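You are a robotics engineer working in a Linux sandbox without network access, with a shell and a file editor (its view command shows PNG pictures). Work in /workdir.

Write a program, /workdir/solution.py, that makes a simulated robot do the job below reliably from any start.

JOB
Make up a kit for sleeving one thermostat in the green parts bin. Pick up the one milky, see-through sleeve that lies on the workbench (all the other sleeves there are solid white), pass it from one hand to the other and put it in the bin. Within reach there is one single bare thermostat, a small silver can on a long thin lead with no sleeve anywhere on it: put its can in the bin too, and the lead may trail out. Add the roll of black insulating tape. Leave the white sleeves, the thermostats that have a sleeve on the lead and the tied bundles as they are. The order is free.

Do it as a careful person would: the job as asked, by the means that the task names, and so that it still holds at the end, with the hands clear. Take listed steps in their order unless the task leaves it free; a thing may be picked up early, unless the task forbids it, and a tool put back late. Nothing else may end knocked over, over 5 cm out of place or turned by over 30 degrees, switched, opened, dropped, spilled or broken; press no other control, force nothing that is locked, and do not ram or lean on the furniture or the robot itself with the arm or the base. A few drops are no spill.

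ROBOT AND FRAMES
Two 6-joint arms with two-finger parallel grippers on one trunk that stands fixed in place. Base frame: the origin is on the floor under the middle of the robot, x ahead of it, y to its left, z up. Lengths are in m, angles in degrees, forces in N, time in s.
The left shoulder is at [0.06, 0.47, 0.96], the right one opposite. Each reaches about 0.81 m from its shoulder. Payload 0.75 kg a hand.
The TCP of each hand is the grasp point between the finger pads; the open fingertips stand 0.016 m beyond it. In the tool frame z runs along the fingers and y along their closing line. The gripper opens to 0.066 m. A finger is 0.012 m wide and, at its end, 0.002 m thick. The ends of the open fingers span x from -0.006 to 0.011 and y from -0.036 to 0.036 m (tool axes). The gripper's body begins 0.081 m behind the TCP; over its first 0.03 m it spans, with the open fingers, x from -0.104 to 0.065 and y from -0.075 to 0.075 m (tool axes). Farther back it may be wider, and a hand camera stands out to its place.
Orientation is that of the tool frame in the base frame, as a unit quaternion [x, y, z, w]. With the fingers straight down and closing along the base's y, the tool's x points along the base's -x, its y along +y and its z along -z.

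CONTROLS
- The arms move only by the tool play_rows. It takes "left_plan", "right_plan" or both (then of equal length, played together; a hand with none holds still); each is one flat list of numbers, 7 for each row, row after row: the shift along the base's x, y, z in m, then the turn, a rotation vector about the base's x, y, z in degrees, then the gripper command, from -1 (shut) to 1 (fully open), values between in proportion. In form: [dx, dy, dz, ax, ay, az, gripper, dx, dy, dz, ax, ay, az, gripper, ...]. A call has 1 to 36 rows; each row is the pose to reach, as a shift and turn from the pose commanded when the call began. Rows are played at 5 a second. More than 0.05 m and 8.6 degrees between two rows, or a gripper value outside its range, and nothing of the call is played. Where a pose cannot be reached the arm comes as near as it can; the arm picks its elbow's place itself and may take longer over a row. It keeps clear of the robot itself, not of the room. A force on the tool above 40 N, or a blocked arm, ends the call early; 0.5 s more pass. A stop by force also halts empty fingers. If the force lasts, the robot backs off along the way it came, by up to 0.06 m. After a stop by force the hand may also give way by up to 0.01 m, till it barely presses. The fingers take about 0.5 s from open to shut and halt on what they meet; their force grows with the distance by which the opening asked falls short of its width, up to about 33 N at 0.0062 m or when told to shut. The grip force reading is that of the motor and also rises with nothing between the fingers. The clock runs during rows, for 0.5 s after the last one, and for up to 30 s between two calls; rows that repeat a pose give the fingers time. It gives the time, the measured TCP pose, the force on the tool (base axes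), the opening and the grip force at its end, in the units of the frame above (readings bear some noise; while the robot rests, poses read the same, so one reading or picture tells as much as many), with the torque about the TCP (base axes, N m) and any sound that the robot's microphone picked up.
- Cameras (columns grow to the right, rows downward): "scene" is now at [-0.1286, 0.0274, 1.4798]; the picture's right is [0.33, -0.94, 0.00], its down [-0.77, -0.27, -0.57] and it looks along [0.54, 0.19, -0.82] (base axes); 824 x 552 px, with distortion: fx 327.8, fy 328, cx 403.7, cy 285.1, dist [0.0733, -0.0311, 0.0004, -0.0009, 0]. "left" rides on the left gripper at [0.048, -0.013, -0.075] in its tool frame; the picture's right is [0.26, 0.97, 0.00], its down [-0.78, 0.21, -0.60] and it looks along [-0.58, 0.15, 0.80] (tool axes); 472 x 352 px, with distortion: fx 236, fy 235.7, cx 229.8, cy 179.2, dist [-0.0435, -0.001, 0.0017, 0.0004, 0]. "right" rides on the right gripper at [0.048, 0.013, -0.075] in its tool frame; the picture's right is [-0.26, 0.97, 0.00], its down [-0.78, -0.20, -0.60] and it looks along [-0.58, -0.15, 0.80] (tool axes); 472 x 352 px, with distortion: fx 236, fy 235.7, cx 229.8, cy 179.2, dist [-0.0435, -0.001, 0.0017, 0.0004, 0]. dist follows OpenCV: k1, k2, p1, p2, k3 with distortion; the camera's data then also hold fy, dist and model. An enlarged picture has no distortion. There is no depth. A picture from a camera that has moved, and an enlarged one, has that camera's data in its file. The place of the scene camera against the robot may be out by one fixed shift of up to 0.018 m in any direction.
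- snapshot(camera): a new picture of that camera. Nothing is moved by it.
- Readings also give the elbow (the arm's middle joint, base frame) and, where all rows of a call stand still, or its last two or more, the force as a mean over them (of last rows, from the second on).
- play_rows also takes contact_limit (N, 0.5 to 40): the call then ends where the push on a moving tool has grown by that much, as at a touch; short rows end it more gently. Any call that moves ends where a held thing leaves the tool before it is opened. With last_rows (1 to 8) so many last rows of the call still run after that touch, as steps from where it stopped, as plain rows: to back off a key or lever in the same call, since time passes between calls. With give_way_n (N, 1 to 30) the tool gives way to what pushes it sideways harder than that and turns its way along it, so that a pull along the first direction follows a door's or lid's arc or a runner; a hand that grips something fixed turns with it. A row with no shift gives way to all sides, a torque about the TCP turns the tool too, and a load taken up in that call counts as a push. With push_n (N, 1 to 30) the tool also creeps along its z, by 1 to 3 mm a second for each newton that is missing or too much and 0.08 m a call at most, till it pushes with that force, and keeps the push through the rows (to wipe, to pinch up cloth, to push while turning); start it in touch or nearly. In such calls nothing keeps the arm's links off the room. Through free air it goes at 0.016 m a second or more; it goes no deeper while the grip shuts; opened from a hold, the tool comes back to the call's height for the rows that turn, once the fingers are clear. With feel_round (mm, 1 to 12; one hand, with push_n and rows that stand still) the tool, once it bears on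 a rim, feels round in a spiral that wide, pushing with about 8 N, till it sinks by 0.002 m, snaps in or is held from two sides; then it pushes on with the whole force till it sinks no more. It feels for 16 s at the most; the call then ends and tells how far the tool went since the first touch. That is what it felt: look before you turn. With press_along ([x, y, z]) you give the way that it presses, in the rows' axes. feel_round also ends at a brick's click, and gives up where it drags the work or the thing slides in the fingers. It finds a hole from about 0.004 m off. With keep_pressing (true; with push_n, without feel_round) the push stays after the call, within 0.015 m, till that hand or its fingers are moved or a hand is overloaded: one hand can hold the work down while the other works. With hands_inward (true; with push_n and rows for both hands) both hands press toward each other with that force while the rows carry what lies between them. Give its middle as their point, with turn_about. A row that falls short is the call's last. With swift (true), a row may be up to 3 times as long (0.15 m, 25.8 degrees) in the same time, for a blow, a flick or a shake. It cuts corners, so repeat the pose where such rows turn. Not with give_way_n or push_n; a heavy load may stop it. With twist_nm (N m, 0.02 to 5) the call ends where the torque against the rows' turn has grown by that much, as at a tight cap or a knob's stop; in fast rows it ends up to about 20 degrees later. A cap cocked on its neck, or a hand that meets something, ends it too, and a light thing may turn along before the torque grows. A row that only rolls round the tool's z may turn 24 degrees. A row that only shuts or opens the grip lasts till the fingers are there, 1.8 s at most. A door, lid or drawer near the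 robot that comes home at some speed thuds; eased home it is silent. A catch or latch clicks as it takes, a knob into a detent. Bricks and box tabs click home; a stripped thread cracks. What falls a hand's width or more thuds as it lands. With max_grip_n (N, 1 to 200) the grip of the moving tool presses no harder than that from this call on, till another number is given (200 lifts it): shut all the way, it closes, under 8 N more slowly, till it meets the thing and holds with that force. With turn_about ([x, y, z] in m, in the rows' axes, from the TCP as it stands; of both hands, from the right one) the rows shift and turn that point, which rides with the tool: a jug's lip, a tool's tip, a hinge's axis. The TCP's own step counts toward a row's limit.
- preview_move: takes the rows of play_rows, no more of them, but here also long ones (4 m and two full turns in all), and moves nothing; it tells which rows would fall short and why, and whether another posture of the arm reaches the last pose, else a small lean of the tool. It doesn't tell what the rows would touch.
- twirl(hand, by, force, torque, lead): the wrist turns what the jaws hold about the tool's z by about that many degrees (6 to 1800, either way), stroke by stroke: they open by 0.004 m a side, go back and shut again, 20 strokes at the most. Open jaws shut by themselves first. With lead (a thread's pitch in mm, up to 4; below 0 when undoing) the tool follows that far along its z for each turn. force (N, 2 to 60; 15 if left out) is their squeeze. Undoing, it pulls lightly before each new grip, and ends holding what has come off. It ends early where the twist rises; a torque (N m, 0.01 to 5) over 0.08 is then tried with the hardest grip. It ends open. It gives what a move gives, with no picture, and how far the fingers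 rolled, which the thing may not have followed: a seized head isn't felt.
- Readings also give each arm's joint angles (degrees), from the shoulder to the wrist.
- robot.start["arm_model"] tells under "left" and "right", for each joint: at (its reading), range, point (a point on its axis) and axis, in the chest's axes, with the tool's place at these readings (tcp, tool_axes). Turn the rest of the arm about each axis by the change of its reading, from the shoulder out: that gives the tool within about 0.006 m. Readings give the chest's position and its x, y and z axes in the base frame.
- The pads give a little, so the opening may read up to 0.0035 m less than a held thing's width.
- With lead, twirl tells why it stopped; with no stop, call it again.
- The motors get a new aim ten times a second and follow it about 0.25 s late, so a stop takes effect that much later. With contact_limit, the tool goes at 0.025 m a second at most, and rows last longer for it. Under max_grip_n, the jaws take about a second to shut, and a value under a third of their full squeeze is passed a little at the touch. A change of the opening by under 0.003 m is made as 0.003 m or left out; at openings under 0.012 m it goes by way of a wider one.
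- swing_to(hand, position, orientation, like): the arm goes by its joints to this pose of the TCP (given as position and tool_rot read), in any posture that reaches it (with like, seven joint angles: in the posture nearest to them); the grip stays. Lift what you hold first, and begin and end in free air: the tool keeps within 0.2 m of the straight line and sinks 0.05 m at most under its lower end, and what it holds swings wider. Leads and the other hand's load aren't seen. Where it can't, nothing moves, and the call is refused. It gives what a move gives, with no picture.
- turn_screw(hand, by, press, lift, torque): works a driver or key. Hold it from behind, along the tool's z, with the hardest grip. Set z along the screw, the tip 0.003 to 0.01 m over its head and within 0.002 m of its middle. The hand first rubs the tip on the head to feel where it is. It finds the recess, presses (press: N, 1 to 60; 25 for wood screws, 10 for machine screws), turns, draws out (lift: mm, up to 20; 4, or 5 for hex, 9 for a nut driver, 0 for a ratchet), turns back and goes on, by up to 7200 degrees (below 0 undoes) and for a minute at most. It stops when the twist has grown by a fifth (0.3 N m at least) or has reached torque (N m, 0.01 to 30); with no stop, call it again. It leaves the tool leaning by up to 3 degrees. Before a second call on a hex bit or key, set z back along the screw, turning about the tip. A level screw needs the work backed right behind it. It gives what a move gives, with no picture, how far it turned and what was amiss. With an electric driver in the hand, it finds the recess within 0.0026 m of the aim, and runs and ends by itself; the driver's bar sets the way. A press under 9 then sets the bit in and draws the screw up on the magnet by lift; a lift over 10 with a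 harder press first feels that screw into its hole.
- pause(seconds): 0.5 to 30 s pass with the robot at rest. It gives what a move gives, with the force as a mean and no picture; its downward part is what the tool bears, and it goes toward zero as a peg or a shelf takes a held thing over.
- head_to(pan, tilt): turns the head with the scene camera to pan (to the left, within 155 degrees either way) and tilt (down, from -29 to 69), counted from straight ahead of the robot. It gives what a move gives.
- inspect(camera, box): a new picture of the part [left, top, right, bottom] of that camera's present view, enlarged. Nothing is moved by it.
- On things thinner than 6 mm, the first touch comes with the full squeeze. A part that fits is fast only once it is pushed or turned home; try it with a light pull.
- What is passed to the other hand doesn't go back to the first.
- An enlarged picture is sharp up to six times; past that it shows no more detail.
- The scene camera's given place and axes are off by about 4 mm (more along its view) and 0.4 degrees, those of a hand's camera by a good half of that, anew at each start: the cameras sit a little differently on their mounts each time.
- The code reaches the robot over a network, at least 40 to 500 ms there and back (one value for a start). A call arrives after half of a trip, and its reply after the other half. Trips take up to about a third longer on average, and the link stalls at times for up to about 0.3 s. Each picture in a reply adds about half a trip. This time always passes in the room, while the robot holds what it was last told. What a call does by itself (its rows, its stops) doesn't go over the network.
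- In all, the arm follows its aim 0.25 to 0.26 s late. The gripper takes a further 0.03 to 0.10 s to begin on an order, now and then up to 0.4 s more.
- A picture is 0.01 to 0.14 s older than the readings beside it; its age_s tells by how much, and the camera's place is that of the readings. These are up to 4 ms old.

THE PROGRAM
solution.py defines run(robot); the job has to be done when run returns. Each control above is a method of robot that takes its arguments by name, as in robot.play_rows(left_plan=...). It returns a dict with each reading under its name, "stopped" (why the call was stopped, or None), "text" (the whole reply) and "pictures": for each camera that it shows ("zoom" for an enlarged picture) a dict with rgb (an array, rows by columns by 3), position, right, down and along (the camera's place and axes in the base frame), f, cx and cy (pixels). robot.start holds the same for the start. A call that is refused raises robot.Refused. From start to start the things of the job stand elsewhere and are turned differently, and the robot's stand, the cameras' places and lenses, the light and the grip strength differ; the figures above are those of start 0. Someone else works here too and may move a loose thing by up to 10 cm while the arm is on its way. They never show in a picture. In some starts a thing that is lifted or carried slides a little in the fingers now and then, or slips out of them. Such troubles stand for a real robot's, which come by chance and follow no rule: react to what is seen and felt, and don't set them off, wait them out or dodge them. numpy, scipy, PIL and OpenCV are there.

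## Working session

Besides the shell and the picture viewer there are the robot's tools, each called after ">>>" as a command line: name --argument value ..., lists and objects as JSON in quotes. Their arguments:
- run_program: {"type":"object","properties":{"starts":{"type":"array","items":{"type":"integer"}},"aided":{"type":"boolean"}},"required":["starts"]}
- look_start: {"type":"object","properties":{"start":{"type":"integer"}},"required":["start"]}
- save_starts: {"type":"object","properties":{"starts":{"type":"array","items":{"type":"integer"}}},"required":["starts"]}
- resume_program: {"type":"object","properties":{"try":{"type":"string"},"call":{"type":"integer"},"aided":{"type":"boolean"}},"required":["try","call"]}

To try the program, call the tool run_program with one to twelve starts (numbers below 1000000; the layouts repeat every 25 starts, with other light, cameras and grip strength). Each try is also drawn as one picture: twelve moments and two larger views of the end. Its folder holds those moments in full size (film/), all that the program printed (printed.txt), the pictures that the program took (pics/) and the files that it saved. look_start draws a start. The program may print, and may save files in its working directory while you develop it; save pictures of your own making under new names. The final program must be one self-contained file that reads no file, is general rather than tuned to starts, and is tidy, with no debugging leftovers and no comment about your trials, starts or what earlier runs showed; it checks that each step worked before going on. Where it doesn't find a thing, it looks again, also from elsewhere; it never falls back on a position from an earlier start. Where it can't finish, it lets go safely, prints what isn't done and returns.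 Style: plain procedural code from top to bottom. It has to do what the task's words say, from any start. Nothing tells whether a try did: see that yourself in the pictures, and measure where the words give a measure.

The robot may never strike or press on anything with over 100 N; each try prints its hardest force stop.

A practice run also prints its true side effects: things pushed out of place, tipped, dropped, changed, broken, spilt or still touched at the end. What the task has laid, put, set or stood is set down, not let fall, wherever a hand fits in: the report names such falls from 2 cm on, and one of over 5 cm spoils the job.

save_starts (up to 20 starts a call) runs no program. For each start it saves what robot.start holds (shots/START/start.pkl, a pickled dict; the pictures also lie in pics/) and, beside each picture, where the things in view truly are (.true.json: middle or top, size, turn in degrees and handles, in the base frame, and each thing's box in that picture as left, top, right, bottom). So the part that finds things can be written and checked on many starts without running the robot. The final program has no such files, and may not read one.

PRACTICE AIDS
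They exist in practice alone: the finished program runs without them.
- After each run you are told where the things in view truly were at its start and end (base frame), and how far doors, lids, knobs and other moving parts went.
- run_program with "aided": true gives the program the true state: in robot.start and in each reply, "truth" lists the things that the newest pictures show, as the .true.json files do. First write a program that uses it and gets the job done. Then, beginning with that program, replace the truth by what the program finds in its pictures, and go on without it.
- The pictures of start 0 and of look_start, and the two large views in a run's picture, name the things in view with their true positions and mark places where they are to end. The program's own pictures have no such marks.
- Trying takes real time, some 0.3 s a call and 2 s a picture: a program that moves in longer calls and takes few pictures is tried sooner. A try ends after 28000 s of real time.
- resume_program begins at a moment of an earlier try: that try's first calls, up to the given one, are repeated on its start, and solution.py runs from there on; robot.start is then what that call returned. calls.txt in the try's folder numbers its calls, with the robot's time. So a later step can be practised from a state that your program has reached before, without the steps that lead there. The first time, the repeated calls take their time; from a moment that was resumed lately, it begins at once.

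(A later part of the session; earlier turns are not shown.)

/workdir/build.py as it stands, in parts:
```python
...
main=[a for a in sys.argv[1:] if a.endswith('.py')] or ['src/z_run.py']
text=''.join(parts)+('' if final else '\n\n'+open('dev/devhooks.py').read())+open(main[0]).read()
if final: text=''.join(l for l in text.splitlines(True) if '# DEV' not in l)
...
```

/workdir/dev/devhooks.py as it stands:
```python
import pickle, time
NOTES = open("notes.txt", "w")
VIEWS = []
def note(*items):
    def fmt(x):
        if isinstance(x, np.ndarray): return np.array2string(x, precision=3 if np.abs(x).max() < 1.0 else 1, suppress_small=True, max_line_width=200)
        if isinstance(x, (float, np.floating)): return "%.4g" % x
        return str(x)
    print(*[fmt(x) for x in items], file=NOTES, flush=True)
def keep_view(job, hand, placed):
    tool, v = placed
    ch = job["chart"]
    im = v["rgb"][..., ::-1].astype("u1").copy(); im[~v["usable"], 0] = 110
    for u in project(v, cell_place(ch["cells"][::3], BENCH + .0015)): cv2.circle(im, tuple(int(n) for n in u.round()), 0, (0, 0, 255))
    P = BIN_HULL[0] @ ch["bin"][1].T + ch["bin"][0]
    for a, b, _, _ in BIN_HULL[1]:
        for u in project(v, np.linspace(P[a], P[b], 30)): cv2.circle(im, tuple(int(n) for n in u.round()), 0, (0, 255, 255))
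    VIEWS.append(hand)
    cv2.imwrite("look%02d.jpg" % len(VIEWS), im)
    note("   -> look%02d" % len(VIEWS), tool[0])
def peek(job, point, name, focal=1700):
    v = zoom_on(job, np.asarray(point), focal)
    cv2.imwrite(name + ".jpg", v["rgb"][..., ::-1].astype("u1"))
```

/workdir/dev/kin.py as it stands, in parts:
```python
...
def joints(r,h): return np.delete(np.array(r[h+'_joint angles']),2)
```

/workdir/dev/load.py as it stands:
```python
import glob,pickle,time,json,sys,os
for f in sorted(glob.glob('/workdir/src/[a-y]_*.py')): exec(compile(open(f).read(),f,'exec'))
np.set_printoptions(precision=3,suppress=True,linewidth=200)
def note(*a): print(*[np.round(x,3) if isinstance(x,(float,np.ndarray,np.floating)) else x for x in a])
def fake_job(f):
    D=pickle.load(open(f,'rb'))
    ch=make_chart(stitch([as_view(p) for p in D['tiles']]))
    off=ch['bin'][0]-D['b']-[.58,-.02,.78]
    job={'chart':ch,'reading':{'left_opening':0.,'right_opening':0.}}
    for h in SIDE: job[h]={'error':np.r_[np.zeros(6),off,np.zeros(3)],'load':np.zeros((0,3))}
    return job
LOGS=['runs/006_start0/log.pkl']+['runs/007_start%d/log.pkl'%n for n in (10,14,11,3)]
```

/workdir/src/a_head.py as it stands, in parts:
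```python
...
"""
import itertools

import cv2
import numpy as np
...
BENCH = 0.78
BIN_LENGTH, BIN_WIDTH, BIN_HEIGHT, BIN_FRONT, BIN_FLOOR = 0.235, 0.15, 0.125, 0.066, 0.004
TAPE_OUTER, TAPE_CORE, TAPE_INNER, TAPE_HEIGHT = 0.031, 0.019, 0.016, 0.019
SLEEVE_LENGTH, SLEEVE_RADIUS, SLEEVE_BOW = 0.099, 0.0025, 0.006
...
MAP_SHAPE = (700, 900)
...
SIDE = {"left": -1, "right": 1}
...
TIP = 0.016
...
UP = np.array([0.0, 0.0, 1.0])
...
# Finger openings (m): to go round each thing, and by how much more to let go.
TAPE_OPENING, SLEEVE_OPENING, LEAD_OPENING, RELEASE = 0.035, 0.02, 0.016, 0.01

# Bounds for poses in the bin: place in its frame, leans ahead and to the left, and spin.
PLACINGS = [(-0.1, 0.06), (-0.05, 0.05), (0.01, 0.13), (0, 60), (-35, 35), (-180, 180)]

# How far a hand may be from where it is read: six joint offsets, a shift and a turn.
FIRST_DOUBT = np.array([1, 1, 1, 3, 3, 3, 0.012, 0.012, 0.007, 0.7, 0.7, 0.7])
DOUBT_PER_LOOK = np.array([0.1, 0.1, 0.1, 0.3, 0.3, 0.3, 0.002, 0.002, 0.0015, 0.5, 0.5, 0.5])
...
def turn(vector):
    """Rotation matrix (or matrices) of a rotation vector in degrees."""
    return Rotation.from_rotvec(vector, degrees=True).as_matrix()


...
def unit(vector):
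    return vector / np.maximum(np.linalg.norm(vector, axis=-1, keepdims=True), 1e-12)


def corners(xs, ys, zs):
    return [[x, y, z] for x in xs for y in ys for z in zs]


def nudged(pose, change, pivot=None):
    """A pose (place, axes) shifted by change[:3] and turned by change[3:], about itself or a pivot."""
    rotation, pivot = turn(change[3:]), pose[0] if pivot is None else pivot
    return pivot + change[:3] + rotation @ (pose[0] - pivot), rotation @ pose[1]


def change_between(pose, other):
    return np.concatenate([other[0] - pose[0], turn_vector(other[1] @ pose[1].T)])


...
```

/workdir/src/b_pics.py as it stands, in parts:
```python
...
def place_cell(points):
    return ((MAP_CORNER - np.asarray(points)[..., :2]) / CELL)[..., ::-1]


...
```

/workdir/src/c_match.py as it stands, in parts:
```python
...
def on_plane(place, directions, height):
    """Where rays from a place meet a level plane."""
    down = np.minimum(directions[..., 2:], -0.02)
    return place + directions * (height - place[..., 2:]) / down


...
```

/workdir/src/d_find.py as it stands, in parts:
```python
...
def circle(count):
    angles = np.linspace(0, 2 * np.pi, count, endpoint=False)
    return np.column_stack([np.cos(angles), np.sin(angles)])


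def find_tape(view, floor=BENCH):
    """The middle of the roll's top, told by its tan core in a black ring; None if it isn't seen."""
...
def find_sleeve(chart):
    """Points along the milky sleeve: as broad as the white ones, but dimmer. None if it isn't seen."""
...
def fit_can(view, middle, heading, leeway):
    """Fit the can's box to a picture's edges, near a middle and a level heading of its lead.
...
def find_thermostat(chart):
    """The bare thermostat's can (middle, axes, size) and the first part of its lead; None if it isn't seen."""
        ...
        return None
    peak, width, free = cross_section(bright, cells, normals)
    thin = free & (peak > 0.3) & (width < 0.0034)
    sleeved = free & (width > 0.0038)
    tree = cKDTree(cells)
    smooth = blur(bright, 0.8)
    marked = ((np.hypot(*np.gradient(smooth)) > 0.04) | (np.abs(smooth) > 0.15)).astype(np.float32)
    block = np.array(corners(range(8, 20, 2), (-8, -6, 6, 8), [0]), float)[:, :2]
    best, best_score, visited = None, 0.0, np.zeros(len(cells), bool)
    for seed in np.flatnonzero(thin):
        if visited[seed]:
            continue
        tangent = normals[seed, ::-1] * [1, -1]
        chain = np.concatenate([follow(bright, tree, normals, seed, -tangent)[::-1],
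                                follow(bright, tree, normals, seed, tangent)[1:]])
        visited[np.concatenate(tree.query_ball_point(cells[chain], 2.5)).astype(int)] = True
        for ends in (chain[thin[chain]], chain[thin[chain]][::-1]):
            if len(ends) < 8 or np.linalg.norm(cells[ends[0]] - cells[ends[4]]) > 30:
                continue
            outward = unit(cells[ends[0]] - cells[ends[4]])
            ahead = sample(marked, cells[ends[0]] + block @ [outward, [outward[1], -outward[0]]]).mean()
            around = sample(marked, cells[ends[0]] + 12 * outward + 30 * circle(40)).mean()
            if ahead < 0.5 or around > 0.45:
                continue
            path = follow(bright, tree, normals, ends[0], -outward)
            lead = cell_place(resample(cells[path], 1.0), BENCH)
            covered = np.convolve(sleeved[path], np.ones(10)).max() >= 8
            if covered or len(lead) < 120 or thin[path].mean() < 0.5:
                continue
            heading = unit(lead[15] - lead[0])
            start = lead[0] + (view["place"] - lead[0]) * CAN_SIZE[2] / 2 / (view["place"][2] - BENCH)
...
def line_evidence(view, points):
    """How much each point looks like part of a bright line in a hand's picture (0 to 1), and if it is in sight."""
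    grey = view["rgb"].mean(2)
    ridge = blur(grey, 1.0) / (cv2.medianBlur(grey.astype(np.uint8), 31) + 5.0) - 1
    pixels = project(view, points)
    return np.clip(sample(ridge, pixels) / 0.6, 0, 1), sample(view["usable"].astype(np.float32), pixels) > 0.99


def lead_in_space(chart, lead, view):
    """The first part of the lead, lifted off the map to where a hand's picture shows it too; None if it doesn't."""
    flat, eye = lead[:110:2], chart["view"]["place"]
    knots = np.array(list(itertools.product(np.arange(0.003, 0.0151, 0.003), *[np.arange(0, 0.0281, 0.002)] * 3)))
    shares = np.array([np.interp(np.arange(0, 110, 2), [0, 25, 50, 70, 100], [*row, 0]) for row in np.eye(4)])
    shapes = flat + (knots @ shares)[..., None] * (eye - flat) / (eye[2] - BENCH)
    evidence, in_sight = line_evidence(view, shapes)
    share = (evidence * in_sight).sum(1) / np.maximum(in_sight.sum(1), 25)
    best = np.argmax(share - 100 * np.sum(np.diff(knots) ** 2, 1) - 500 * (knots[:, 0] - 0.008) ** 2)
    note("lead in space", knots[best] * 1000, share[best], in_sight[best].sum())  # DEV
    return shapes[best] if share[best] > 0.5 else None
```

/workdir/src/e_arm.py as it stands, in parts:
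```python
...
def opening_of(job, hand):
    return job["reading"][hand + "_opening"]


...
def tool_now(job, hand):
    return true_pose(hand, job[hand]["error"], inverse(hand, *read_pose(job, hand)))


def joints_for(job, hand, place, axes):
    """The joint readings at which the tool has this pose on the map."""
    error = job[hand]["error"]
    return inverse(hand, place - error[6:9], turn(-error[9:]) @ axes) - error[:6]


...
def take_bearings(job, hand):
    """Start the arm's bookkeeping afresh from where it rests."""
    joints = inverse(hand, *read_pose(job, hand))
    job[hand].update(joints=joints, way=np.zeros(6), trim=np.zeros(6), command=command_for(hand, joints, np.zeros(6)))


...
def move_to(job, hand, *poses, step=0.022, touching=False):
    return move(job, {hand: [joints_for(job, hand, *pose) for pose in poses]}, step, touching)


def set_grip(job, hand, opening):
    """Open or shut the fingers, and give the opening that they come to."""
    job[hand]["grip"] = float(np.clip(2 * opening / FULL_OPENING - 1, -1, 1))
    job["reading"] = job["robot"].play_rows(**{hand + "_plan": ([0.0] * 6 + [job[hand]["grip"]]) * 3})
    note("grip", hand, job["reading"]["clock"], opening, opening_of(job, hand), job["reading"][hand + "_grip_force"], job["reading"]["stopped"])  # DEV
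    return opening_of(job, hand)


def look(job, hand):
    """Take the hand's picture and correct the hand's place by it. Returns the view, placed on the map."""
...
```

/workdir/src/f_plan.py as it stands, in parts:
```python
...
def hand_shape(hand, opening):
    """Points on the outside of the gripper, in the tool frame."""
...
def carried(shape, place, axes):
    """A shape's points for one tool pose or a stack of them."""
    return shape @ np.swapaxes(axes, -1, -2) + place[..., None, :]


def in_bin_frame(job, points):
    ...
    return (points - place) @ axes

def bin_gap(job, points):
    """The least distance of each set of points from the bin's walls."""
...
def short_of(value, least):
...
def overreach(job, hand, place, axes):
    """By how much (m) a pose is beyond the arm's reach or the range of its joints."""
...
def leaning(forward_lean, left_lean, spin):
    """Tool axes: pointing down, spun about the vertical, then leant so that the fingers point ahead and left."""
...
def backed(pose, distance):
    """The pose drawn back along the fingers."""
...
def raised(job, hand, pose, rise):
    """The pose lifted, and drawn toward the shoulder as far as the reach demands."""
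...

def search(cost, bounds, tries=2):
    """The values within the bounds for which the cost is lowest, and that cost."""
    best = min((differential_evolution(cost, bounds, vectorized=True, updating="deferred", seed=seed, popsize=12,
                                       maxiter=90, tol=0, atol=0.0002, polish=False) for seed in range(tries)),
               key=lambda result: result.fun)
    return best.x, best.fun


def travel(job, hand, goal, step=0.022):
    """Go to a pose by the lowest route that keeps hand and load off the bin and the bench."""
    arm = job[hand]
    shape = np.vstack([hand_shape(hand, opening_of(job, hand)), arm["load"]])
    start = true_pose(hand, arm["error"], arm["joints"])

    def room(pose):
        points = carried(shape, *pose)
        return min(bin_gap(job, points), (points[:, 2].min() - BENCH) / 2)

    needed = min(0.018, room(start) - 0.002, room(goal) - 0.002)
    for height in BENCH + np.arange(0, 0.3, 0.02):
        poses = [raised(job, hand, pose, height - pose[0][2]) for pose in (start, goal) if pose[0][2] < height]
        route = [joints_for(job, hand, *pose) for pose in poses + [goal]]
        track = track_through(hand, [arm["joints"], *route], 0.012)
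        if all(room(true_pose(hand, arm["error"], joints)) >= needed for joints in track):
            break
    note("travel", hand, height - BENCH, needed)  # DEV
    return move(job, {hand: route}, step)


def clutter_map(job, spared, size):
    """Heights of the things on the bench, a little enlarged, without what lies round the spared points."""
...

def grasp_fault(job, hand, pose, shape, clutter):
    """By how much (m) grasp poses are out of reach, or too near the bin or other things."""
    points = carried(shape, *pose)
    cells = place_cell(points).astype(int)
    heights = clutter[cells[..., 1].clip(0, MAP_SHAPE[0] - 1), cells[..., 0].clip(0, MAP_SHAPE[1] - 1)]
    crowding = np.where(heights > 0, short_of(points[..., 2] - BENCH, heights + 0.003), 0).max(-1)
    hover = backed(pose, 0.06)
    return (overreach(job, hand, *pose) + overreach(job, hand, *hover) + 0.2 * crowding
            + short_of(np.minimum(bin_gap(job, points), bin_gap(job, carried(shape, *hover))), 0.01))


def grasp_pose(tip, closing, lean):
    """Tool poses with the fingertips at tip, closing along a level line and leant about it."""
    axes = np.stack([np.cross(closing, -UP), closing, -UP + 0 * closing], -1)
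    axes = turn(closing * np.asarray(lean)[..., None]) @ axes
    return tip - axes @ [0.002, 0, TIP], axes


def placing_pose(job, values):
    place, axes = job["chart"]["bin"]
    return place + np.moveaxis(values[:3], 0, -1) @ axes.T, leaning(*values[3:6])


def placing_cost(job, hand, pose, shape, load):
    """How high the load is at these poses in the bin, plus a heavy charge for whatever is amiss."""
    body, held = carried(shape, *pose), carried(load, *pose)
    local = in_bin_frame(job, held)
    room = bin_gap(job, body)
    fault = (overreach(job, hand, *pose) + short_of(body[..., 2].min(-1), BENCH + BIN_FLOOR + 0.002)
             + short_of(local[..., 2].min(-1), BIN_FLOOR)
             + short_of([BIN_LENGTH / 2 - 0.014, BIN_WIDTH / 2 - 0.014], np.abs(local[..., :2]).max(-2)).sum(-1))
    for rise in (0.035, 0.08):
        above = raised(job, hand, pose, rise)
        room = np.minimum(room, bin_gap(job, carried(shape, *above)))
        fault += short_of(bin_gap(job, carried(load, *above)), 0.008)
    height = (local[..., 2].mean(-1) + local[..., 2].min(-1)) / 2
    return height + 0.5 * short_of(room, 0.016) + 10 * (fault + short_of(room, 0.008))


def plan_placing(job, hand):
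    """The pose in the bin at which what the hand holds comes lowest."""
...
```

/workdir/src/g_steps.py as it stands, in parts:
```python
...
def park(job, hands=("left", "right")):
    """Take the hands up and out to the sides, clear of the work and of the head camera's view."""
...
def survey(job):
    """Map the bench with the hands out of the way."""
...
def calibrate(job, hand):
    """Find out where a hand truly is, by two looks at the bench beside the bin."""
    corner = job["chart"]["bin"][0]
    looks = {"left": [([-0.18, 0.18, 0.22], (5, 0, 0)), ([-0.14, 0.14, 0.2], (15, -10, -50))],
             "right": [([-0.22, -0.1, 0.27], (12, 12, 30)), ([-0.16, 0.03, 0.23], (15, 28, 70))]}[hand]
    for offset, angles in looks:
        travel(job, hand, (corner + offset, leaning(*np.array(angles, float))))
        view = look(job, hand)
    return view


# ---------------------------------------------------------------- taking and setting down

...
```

```bash
cd /workdir; python3 - <<'E'
s=open('src/d_find.py').read()
s=s[:s.index("def lead_in_space")].rstrip()+"\n"
s=s.replace("best, best_score, visited = None, 0.0,","best, best_score, visited = None, 90.0,")
s=s.replace("if ahead < 0.5 or around > 0.45:","if ahead < 0.6 or around > 0.45:")
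open('src/d_find.py','w').write(s)
s=open('src/a_head.py').read()
s=s.replace('import itertools\n\n','')
s=s.replace("TAPE_OPENING, SLEEVE_OPENING, LEAD_OPENING, RELEASE = 0.035, 0.02, 0.016, 0.01","SLEEVE_OPENING, PASS_OPENING, TAPE_OPENING, CAN_OPENING, RELEASE = 0.02, 0.04, 0.035, 0.05, 0.01")
s=s.replace("(0, 60), (-35, 35), (-180, 180)]","(0, 60), (-35, 35)]")
s=s.replace("# Bounds for poses in the bin: place in its frame, leans ahead and to the left, and spin.","# Bounds for poses in the bin: the place in its frame, and the leans ahead and to the left.")
open('src/a_head.py','w').write(s)
s=open('src/f_plan.py').read()
a=s.index("def search(");b=s.index("def travel")
s=s[:a]+'''def search(cost, bounds):
    """The values within the bounds, followed by a spin, for which the cost is lowest; and that cost."""
    best = min((differential_evolution(cost, bounds + [(spin - 50, spin + 50)], vectorized=True, updating="deferred",
                                       seed=1, popsize=10, maxiter=120, tol=0, atol=0.0003, polish=False)
                for spin in (-135, -45, 45, 135)), key=lambda result: result.fun)
    return best.x, best.fun


def charge_for(fault):
    """The cost of being amiss by so much (m): above FEASIBLE, and steep."""
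    return np.where(fault > 0, FEASIBLE + 5 * fault, 0)


'''+s[b:]
s=s[:s.index("def grasp_fault")]+'''def grasp_fault(job, hand, pose, shape, clutter):
    """By how much (m) grasp poses are out of reach, or too near the bin or other things."""
    points = carried(shape, *pose)
    cells = place_cell(points).astype(int)
    heights = clutter[cells[..., 1].clip(0, MAP_SHAPE[0] - 1), cells[..., 0].clip(0, MAP_SHAPE[1] - 1)]
    crowding = np.where(heights > 0, short_of(points[..., 2] - BENCH, heights + 0.003), 0).max(-1)
    hover = backed(pose, HOVER)
    room = np.minimum(bin_gap(job, points), bin_gap(job, carried(shape, *hover)))
    return overreach(job, hand, *pose) + overreach(job, hand, *hover) + short_of(room, 0.008), crowding + short_of(room, 0.016)


def choose_grasp(job, hand, spots, closings, height, opening, clutter, most_lean):
    """The best grasp at one of these spots, each with its level closing line; None if all are faulty.

    The tool may lean about that line, and a little across it. Its lowest corner is at this height.
    """
    grid = np.array(corners(range(len(spots)), np.arange(-most_lean, most_lean + 1, 4), (-12, -6, 0, 6, 12)))
    index, lean, tilt = grid.T
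    closing, spot = closings[index], spots[index]
    ahead = np.cross(closing, -UP)
    axes = turn(ahead * tilt[:, None]) @ turn(closing * lean[:, None]) @ np.stack([ahead, closing, np.cross(ahead, closing)], -1)
    shape = hand_shape(hand, opening)
    place = spot - axes @ [0.002, 0, TIP]
    place = place + axes[..., 2] * ((BENCH + height - carried(shape, place, axes)[..., 2].min(-1)) / axes[:, 2, 2])[:, None]
    fault, crowding = grasp_fault(job, hand, (place, axes), shape, clutter)
    spin = joints_for(job, hand, place, axes)[:, 5]
    cost = charge_for(fault) + 2 * crowding + 0.0002 * np.abs(lean) + 0.001 * np.abs(tilt) + 0.00002 * np.abs(spin)
    best = np.argmin(cost)
    note("grasp", hand, grid[best], cost[best], fault[best], crowding[best])  # DEV
    return ((place[best], axes[best]), cost[best]) if cost[best] < FEASIBLE else None


def in_tool_frame(points, pose):
    return (points - pose[0]) @ pose[1]


def plan_placing(job, hand, load, width, joints):
    """The pose in the bin at which a load comes lowest, and its cost; None if there is none.

    The hand's body is wider than the bin, so this is a search. It spares turning from these joint angles.
    """
    shape = hand_shape(hand, width + RELEASE)
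    middle, axes = job["chart"]["bin"]

    def pose_of(x):
        return middle + x[:3].T @ axes.T, leaning(*x[3:])

    def over_floor(points):
        floor = BENCH + BIN_FLOOR + 0 * points[..., 2]
        for spot, radius, height in job["contents"]:
            floor = np.where(np.linalg.norm(in_bin_frame(job, points)[..., :2] - spot, axis=-1) < radius,
                             np.maximum(floor, BENCH + BIN_FLOOR + height), floor)
        return (points[..., 2] - floor).min(-1)

    def cost(x):
        pose = pose_of(x)
        body, held = carried(shape, *pose), carried(load, *pose)
        room = bin_gap(job, body)
        fault = (overreach(job, hand, *pose) + short_of(over_floor(body), 0.002) + short_of(over_floor(held), 0)
                 + short_of([BIN_LENGTH / 2 - 0.016, BIN_WIDTH / 2 - 0.016],
                            np.abs(in_bin_frame(job, held)[..., :2]).max(-2)).sum(-1))
        for rise in (0.02, 0.045, 0.08):
            above = raised(job, hand, pose, rise)
            room = np.minimum(room, bin_gap(job, carried(shape, *above)))
            fault += short_of(bin_gap(job, carried(load, *above)), 0.01)
        height = (held[..., 2].mean(-1) + held[..., 2].min(-1)) / 2 - BENCH
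        spin = np.abs(joints_for(job, hand, *pose)[:, 5] - joints[5])
        return (height + 0.5 * short_of(room, 0.016) + 0.00004 * spin
                + charge_for(fault + short_of(room, 0.008) + 0.2 * short_of(room, 0.001) * (BIN_HEIGHT - x[2])))

    values, least = search(cost, PLACINGS)
    held = carried(load, *pose_of(values))[:, 2] - BENCH - BIN_FLOOR  # DEV
    note("placing", hand, least, values * [1000, 1000, 1000, 1, 1, 1], "low %.0f mean %.0f" % (held.min() * 1000, held.mean() * 1000))  # DEV
    return (pose_of(values), least) if least < FEASIBLE else None


def plan_pass(job, sleeve):
    """Poses of both hands for passing the sleeve, whose points are given in the left tool's frame."""
    sleeve = sleeve if np.linalg.norm(sleeve[0]) < np.linalg.norm(sleeve[-1]) else sleeve[::-1]
    spot, inward = sleeve[-9], unit(sleeve[-12] - sleeve[-6])
    shapes = {hand: hand_shape(hand, PASS_OPENING) for hand in SIDE}
    wanted = job["chart"]["bin"][0] + [-0.12, 0.13, 0.05]
    plans = []
    for side in (-1, 1):
        across = unit(np.cross(inward, np.cross([0, side, 0], inward)))
        fingers = unit(across + 0.25 * inward)
        toward = unit(inward - (inward @ fingers) * fingers)
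        taker = np.column_stack([toward, np.cross(fingers, toward), fingers])

        def poses_of(x):
            place, axes = wanted + x[:3].T, leaning(*x[3:])
            return {"left": (place, axes), "right": (place + axes @ (spot - taker @ [0.002, 0, 0.002]), axes @ taker)}

        def cost(x):
            poses, fault, reach = poses_of(x), 0, 0
            for hand, pose in poses.items():
                for station in (pose, backed(pose, 0.06)):
                    points = carried(shapes[hand], *station)
                    fault = fault + (overreach(job, hand, *station) + short_of(bin_gap(job, points), 0.025)
                                     + short_of(points[..., 2].min(-1), BENCH + 0.05))
                fault = fault + 0.1 * short_of(SIDE[hand] * pose[1][:, 1, 2], 0.35)
            return 0.4 * np.linalg.norm(x[:3], axis=0) + charge_for(fault)

        values, least = search(cost, [(-0.08, 0.08), (-0.15, 0.1), (0, 0.2), (-30, 50), (-75, -15)])
        note("pass", side, least, values * [1000, 1000, 1000, 1, 1, 1])  # DEV
        plans.append((least, side, poses_of(values)))
    least, _, poses = min(plans)
    return poses if least < FEASIBLE else None
'''
s=s.replace("poses, fault, reach = poses_of(x), 0, 0","poses, fault = poses_of(x), 0")
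open('src/f_plan.py','w').write(s)
s=open('src/a_head.py').read()
s=s.replace('''
# How far a hand may be''','''# Planned poses are of use where their cost is under this; a grasp is begun from so far back (m).
FEASIBLE, HOVER = 0.2, 0.08

# How far a hand may be''')
open('src/a_head.py','w').write(s)

s=open('src/g_steps.py').read()
s=s[:s.index("# ---------------------------------------------------------------- taking")]
s=s.replace('''        view = look(job, hand)
    return view
''','''        look(job, hand)
''')
s+='''# ---------------------------------------------------------------- taking, passing and setting down

def holds(job, hand):
    return job[hand]["grip"] == -1 and opening_of(job, hand) > 0.0012


def take(job, hand, grasp, opening, points, still_there, press=0.0):
    """Go down to a grasp if its thing is still there, grip and lift; True if the hand then holds it."""
    set_grip(job, hand, opening)
    for distance in (HOVER, 0.04):
        if not travel(job, hand, backed(grasp, distance)):
            return False
        view = look(job, hand)
        if not (view["matched"] and still_there(view)):
            return False
    if not move_to(job, hand, backed(grasp, 0.02), (grasp[0] - press * UP, grasp[1]), step=0.008, touching=True):
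        return False
    gripped = grasp[0] + (tool_now(job, hand)[0] - grasp[0]) * [1, 1, 0 if press else 1], grasp[1]
    keep_raw(job, hand, "at_grasp")  # DEV
    set_grip(job, hand, 0)
    if holds(job, hand):
        job[hand]["load"] = in_tool_frame(points, gripped)
    else:
        set_grip(job, hand, opening)
    return move_to(job, hand, raised(job, hand, grasp, 0.05), step=0.012) and holds(job, hand)


def set_down(job, hand, size, height):
    """Carry what the hand holds into the bin, lower it and let go; True if it was let go there."""
    arm = job[hand]
    plan = plan_placing(job, hand, arm["load"], opening_of(job, hand), arm["joints"])
    if plan is None:
        return False
    pose = plan[0]
    points = carried(arm["load"], *pose)
    rise = BENCH + BIN_HEIGHT + 0.02 - points[:, 2].min()
    way_in = [raised(job, hand, pose, part) for part in np.linspace(rise, 0, 6)]
    if not (travel(job, hand, way_in[0]) and holds(job, hand) and look(job, hand)["matched"]):
        return False
    lowered = move_to(job, hand, *way_in, step=0.012) and holds(job, hand)
    keep_raw(job, hand, "in_bin")  # DEV
    if lowered:
        set_grip(job, hand, opening_of(job, hand) + RELEASE + 0.002)
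        arm["load"] = np.zeros((0, 3))
        job["contents"].append((in_bin_frame(job, points).mean(0)[:2], size, height))
    move_to(job, hand, *[pose for pose in way_in[::-1] if pose[0][2] > tool_now(job, hand)[0][2] + 0.005], step=0.015)
    return lowered


def pass_over(job):
    """Hand the sleeve from the left to the right; True if the right hand then holds it."""
    poses = plan_pass(job, job["left"]["load"])
    if poses is None or not (travel(job, "left", poses["left"]) and holds(job, "left")):
        return False
    look(job, "left")
    sleeve = carried(job["left"]["load"], *tool_now(job, "left"))
    goal = nudged(poses["right"], change_between(poses["left"], tool_now(job, "left")), poses["left"][0])
    set_grip(job, "right", PASS_OPENING)
    if not travel(job, "right", backed(goal, 0.06)):
        return False
    look(job, "right")
    for depth in (0.0, 0.008):
        if not move_to(job, "right", backed(goal, 0.02), backed(goal, -depth), step=0.01):
            break
        keep_raw(job, "right", "pass"); peek(job, goal[0], "pass_scene")  # DEV
        set_grip(job, "right", 0)
        if holds(job, "right"):
            job["right"]["load"] = in_tool_frame(sleeve, tool_now(job, "right"))
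            set_grip(job, "left", PASS_OPENING)
            job["left"]["load"] = np.zeros((0, 3))
            move_to(job, "left", backed(poses["left"], 0.06), step=0.012)
            park(job, ["left"])
            return holds(job, "right")
        set_grip(job, "right", PASS_OPENING)
    move_to(job, "right", backed(goal, 0.06), step=0.012)
    return False


def best_taker(job, options, opening, width, points, clutter, height, most_lean):
    """Of several (hand, spots, closing lines), the hand and grasp that serve best for setting down."""
    plans = []
    for hand, spots, closings in options:
        found = choose_grasp(job, hand, spots, closings, height, opening, clutter, most_lean)
        placing = found and plan_placing(job, hand, in_tool_frame(points, found[0]), width, joints_for(job, hand, *found[0]))
        if placing:
            plans.append((found[1] + placing[1], len(plans), hand, found[0]))
    return min(plans)[2:] if plans else (None, None)


def fetch_sleeve(job):
    sleeve = find_sleeve(job["chart"])
    if sleeve is None:
        return False
    ends = np.array([5, 5, 35, 35])
    closings = np.cross(UP, unit(sleeve[ends + 2] - sleeve[ends - 2])) * np.array([[1], [-1], [1], [-1]])
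    found = choose_grasp(job, "left", sleeve[ends], closings, 0.0, SLEEVE_OPENING, clutter_map(job, sleeve, 0.005), 32)

    def still_there(view):
        evidence, in_sight = line_evidence(view, sleeve)
        note("sleeve evidence", in_sight.sum(), evidence[in_sight])  # DEV
        return np.sum(evidence[in_sight] < 0.25) <= 0.3 * in_sight.sum()

    return (found is not None and take(job, "left", found[0], SLEEVE_OPENING, sleeve, still_there, press=0.004)
            and pass_over(job) and set_down(job, "right", 0.07, 2 * SLEEVE_RADIUS))


def fetch_tape(job):
    top = find_tape(job["chart"]["view"])
    if top is None:
        return False
    outward = np.column_stack([circle(36), np.zeros(36)])
    points = top + np.vstack([TAPE_OUTER * outward[::3], TAPE_OUTER * outward[::3] - TAPE_HEIGHT * UP])
    sight = top - job["chart"]["view"]["place"]
    clutter = clutter_map(job, [top, top - sight * TAPE_HEIGHT / sight[2]], TAPE_OUTER + 0.004)
    spots = top + 0.0215 * outward - 0.006 * UP
    hand, grasp = best_taker(job, [(hand, spots, flip * outward) for hand in SIDE for flip in (1, -1)],
                             TAPE_OPENING, TAPE_OUTER - TAPE_INNER, points, clutter, 0.005, 24)

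    def still_there(view):
        seen = find_tape(view)
        note("tape seen", None if seen is None else (seen - top) * 1000)  # DEV
        return seen is not None and np.linalg.norm(seen - top) < 0.005

    return (hand is not None and take(job, hand, grasp, TAPE_OPENING, points, still_there)
            and set_down(job, hand, TAPE_OUTER + 0.012, TAPE_HEIGHT))


def fetch_thermostat(job):
    found = find_thermostat(job["chart"])
    if found is None:
        return False
    middle, axes, size, lead = found
    points = middle + np.array(corners(*np.outer(size, [-0.5, 0.5]))) @ axes.T
    eye = job["chart"]["view"]["place"]
    clutter = clutter_map(job, np.vstack([on_plane(eye, points - eye, BENCH), points, lead[:50:3]]), 0.008)
    hand, grasp = best_taker(job, [(hand, middle[None], flip * axes[None, :, 1]) for hand in SIDE for flip in (1, -1)],
                             size[1] + 0.02, size[1], points, clutter, 0.004, 52)

    def still_there(view):
        share, seen, *_ = fit_can(view, middle, axes[:, 0], 0.004)
        note("can seen", share, (seen - middle) * 1000)  # DEV
        return share > 0.35

    return (hand is not None and take(job, hand, grasp, size[1] + 0.02, points, still_there)
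            and set_down(job, hand, 0.03, size[2]))
'''
open('src/g_steps.py','w').write(s)
s=open('dev/devhooks.py').read()
s+='''def keep_raw(job, hand, name):
    VIEWS.append(hand)
    cv2.imwrite("look%02d_%s.jpg" % (len(VIEWS), name), job["robot"].snapshot(camera=hand)["pictures"][hand]["rgb"][..., ::-1])
'''
open('dev/devhooks.py','w').write(s)
E
cat > dev/x2.py <<'E'


def new_job(robot):
    job = {"robot": robot, "reading": robot.start, "overview": None, "chart": None, "contents": []}
    for hand in SIDE:
        job[hand] = {"grip": 1.0, "error": np.zeros(12), "doubt": np.diag(FIRST_DOUBT ** 2), "load": np.zeros((0, 3))}
        take_bearings(job, hand)
    return job

def run(robot):
    job = new_job(robot)
    survey(job)
    for hand in ("right", "left"):
        calibrate(job, hand)
        if hand == "right": park(job, [hand])
    for f in (fetch_sleeve, fetch_tape, fetch_thermostat):
        ok = f(job)
        print(f.__name__, ok, job["reading"]["clock"]); note("==", f.__name__, ok)
        if not ok: break
        survey(job)
        peek(job, job["chart"]["bin"][0], "end_" + f.__name__, 1500)
E
python3 build.py dev/x2.py; cat > dev/t10.py <<'E'
exec(open('dev/load.py').read())
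np.set_printoptions(precision=3)
def take(job,hand,grasp,opening,points,still_there,press=0):
    job[hand]['load']=in_tool_frame(points,grasp);print('TAKE',hand,grasp[0],grasp[1][:,2]);return press>0
def pass_over(job):
    p=plan_pass(job,job['left']['load'])
    a,b=[carried(hand_shape(h,PASS_OPENING),*p[h]) for h in SIDE]
    print('hand gap',cKDTree(a).query(b)[0].min(),[joints_for(job,h,*p[h]).round() for h in SIDE])
    plan_placing(job,'right',in_tool_frame(carried(job['left']['load'],*p['left']),p['right']),.003,joints_for(job,'right',*p['right']))
for f in LOGS:
    job=fake_job(f);job['contents']=[];print(f)
    for g in (fetch_sleeve,fetch_tape,fetch_thermostat):
        t=time.time();g(job);print('   %.1fs'%(time.time()-t))
E
python3 dev/t10.py 2>&1 | grep -v ahead
```

```text
1239 lines
runs/006_start0/log.pkl
grasp left [ 0 -4  0] 0.002 0.0 0.0
TAKE left [0.521 0.191 0.797] [ 0.017 -0.068 -0.998]
pass -1 0.009 [  -0.758   -3.193   22.379  -19.725  -54.33  -132.917]
pass 1 0.026 [-20.617  39.428  47.255  12.426 -62.532 -39.919]
hand gap 0.03673983520211919 [array([  24.,   45.,   80.,   64.,   69., -142.]), array([  46.,   56.,   42.,   43.,   68., -136.])]
placing right 0.025 [-41.663  40.532  57.176  23.114  18.236  97.959] low 0 mean 33
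   6.6s
grasp left [6 0 0] 0.0 0.0 0.0
placing left 0.034 [-41.096 -10.991  59.51   33.275 -12.9   -52.845] low 13 mean 39
grasp left [17  0  0] 0.001 0.0 0.0
placing left 0.04 [-53.978 -32.147  63.844  28.888 -19.909  46.735] low 12 mean 38
grasp right [ 18 -24  12] 0.464 0.046 0.007
grasp right [ 18  24 -12] 0.475 0.047 0.011
TAKE left [0.464 0.164 0.801] [ 0.  0. -1.]
   5.5s
grasp left [  0 -16   0] 0.004 0.0 0.0
placing left 0.049 [-50.509  -0.213  62.759  28.531 -10.718 -47.778] low 34 mean 47
grasp left [ 0 12  0] 0.006 0.0 0.0
placing left 0.042 [-33.811 -41.739  50.807  28.987 -28.892 -87.292] low 21 mean 37
grasp right [  0 -44 -12] 1.913 0.338 0.0
grasp right [ 0 52 12] 1.895 0.33 0.01
TAKE left [0.609 0.179 0.8  ] [ 0.203 -0.044 -0.978]
   5.6s
runs/007_start10/log.pkl
grasp left [ 0 -4  0] 0.002 0.0 0.0
TAKE left [0.5   0.227 0.797] [ 0.027 -0.064 -0.998]
pass -1 0.008 [  -0.228    1.418   21.01   -29.621  -28.758 -150.546]
pass 1 0.026 [-50.334  34.619  23.633  13.339 -52.463 -51.935]
hand gap 0.036730430707668 [array([  24.,   48.,   65.,   38.,   87., -136.]), array([  53.,   52.,   61.,   70.,   30., -152.])]
placing right 0.03 [-36.442  42.665  63.553  36.578  27.359  89.268] low 0 mean 37
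   6.6s
grasp left [6 0 0] 0.0 0.0 0.0
placing left 0.02 [-29.587 -19.902  44.561  23.47  -10.899 -76.449] low 0 mean 22
grasp left [25  0  0] 0.0 0.0 0.0
placing left 0.023 [-36.579 -30.204  37.012  16.624 -20.484 -71.422] low 3 mean 25
grasp right [ 18 -24  12] 0.989 0.154 0.0
grasp right [ 18  24 -12] 0.962 0.148 0.0
TAKE left [0.448 0.22  0.801] [ 0.  0. -1.]
   5.4s
grasp left [ 0 -8  0] 0.002 0.0 0.0
placing left 0.014 [-33.339 -39.305  25.772  14.424 -27.52  -65.993] low 0 mean 11
grasp left [ 0 20  0] 0.007 0.0 0.0
placing left 0.022 [-40.008 -42.461  32.25   14.199 -24.814 -93.465] low 3 mean 16
grasp right [  0 -44 -12] 2.374 0.43 0.0
grasp right [ 0 40 12] 2.374 0.431 0.0
TAKE left [0.607 0.217 0.801] [ 0.135 -0.032 -0.99 ]
   6.0s
runs/007_start14/log.pkl
grasp left [ 0 -4  0] 0.002 0.0 0.0
TAKE left [0.518 0.117 0.797] [ 0.017 -0.068 -0.998]
pass -1 0.008 [  -1.324   -0.408   21.19   -29.577  -37.753 -143.51 ]
pass 1 0.026 [-20.108  39.11   48.728  11.5   -61.733 -40.465]
hand gap 0.036713711327967205 [array([  31.,   57.,   50.,   48.,   84., -123.]), array([  44.,   40.,   80.,   69.,   44., -161.])]
placing right 0.023 [-65.837  24.499  51.126   8.24    6.279  94.672] low 0 mean 30
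   6.3s
grasp left [6 0 0] 0.0 0.0 0.0
placing left 0.045 [-67.872  21.729  78.869  48.266  -3.609 -89.722] low 22 mean 51
grasp left [16  0  0] 0.001 0.0 0.0
placing left 0.052 [-64.035 -26.456  78.566  38.486 -25.825  47.036] low 22 mean 51
grasp right [ 17 -24  12] 0.027 0.0 0.005
placing right 0.011 [-9.844 29.729 35.033 17.468 18.821 64.686] low 0 mean 12
grasp right [ 18  20 -12] 0.026 0.0 0.003
placing right 0.017 [-67.501 -17.803  44.585   5.306  -3.818 -90.722] low 0 mean 21
TAKE right [0.434 0.075 0.807] [ 0.258  0.368 -0.894]
   9.8s
grasp left [  0 -24   0] 0.005 0.0 0.0
placing left 0.064 [-64.118  -5.926  76.923  33.141 -22.265 -56.992] low 48 mean 62
grasp left [ 0 20  0] 0.007 0.0 0.0
placing left 0.067 [-75.953  -9.986  77.811  34.049 -20.083 135.462] low 53 mean 65
grasp right [  0 -44 -12] 1.594 0.274 0.0
grasp right [ 0 52 12] 1.594 0.269 0.012
TAKE left [0.607 0.105 0.802] [ 0.391 -0.111 -0.914]
   5.1s
runs/007_start11/log.pkl
grasp left [ 0 -8  0] 0.002 0.0 0.0
TAKE left [0.533 0.088 0.797] [ 0.034 -0.135 -0.99 ]
pass -1 0.009 [  -2.156   -2.994   21.226  -29.411  -48.086 -139.805]
pass 1 0.029 [-18.782  42.334  56.25    9.788 -61.735 -34.815]
hand gap 0.039271836580731266 [array([  34.,   62.,   44.,   58.,   79., -121.]), array([  39.,   36.,   84.,   60.,   52., -160.])]
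placing right 0.021 [ -64.24   -39.9     43.046    0.048  -16.802 -179.822] low 0 mean 25
   6.9s
grasp left [6 0 0] 0.0 0.0 0.0
placing left 0.064 [ -81.823  -21.327   94.26    51.493  -34.963 -155.38 ] low 38 mean 70
grasp left [17  0  0] 0.001 0.0 0.0
placing left 0.066 [-71.01    6.237  94.306  57.623 -24.102  97.268] low 38 mean 69
grasp right [ 14 -20   0] 0.004 0.0 0.0
placing right 0.012 [-29.599  28.926  27.73    9.438  18.78   61.2  ] low 0 mean 10
grasp right [17 20  0] 0.007 0.0 0.0
placing right 0.018 [ -58.297  -15.69    38.564    0.256   -7.323 -108.906] low 0 mean 23
TAKE right [0.457 0.072 0.803] [ 0.22   0.262 -0.94 ]
   9.7s
grasp left [  0 -32   0] 0.007 0.0 0.0
placing left 0.08 [-83.342  10.116  91.873  34.645 -29.27  -85.41 ] low 62 mean 77
grasp left [ 0 32  0] 0.009 0.0 0.0
placing left 0.072 [-98.886 -12.552  79.528  47.649 -27.94  157.254] low 58 mean 69
grasp right [  0 -48 -12] 1.01 0.157 0.0
grasp right [ 0 52 12] 0.971 0.144 0.013
TAKE left [0.616 0.077 0.8  ] [ 0.521 -0.099 -0.848]
   5.0s
runs/007_start3/log.pkl
grasp left [ 0 -4  0] 0.002 0.0 0.0
TAKE left [0.579 0.158 0.797] [ 0.018 -0.068 -0.998]
pass -1 0.009 [  -4.773   -1.033   21.088  -26.543  -40.628 -138.673]
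pass 1 0.024 [-20.58   36.939  42.014  16.003 -64.744 -41.31 ]
hand gap 0.0366751283707064 [array([  24.,   59.,   46.,   48.,   86., -123.]), array([  43.,   57.,   46.,   56.,   57., -144.])]
placing right 0.031 [-62.078   6.444  71.654  26.359  13.609  52.288] low 0 mean 42
   6.4s
grasp left [6 0 0] 0.0 0.0 0.0
placing left 0.043 [-66.722  20.486  76.284  46.881  -0.127 -89.87 ] low 20 mean 49
grasp left [16  0  0] 0.001 0.0 0.0
placing left 0.048 [-78.31    1.36   65.178  35.307 -10.859  -7.149] low 22 mean 49
grasp right [ 18 -24  12] 0.863 0.127 0.006
grasp right [ 17  24 -12] 0.85 0.123 0.007
TAKE left [0.532 0.136 0.801] [ 0.  0. -1.]
   5.5s
grasp left [  0 -28   0] 0.006 0.0 0.0
placing left 0.058 [-78.62    0.635  69.253  42.021  -6.442  -3.479] low 43 mean 54
grasp left [ 0 28  0] 0.009 0.0 0.0
placing left 0.06 [ -85.738   -4.184   69.562   36.851   -9.996 -184.586] low 45 mean 56
grasp right [  0 -48 -12] 2.179 0.391 0.0
grasp right [ 0 52 12] 2.146 0.38 0.01
TAKE left [0.667 0.145 0.802] [ 0.458 -0.105 -0.883]
   5.5s
```

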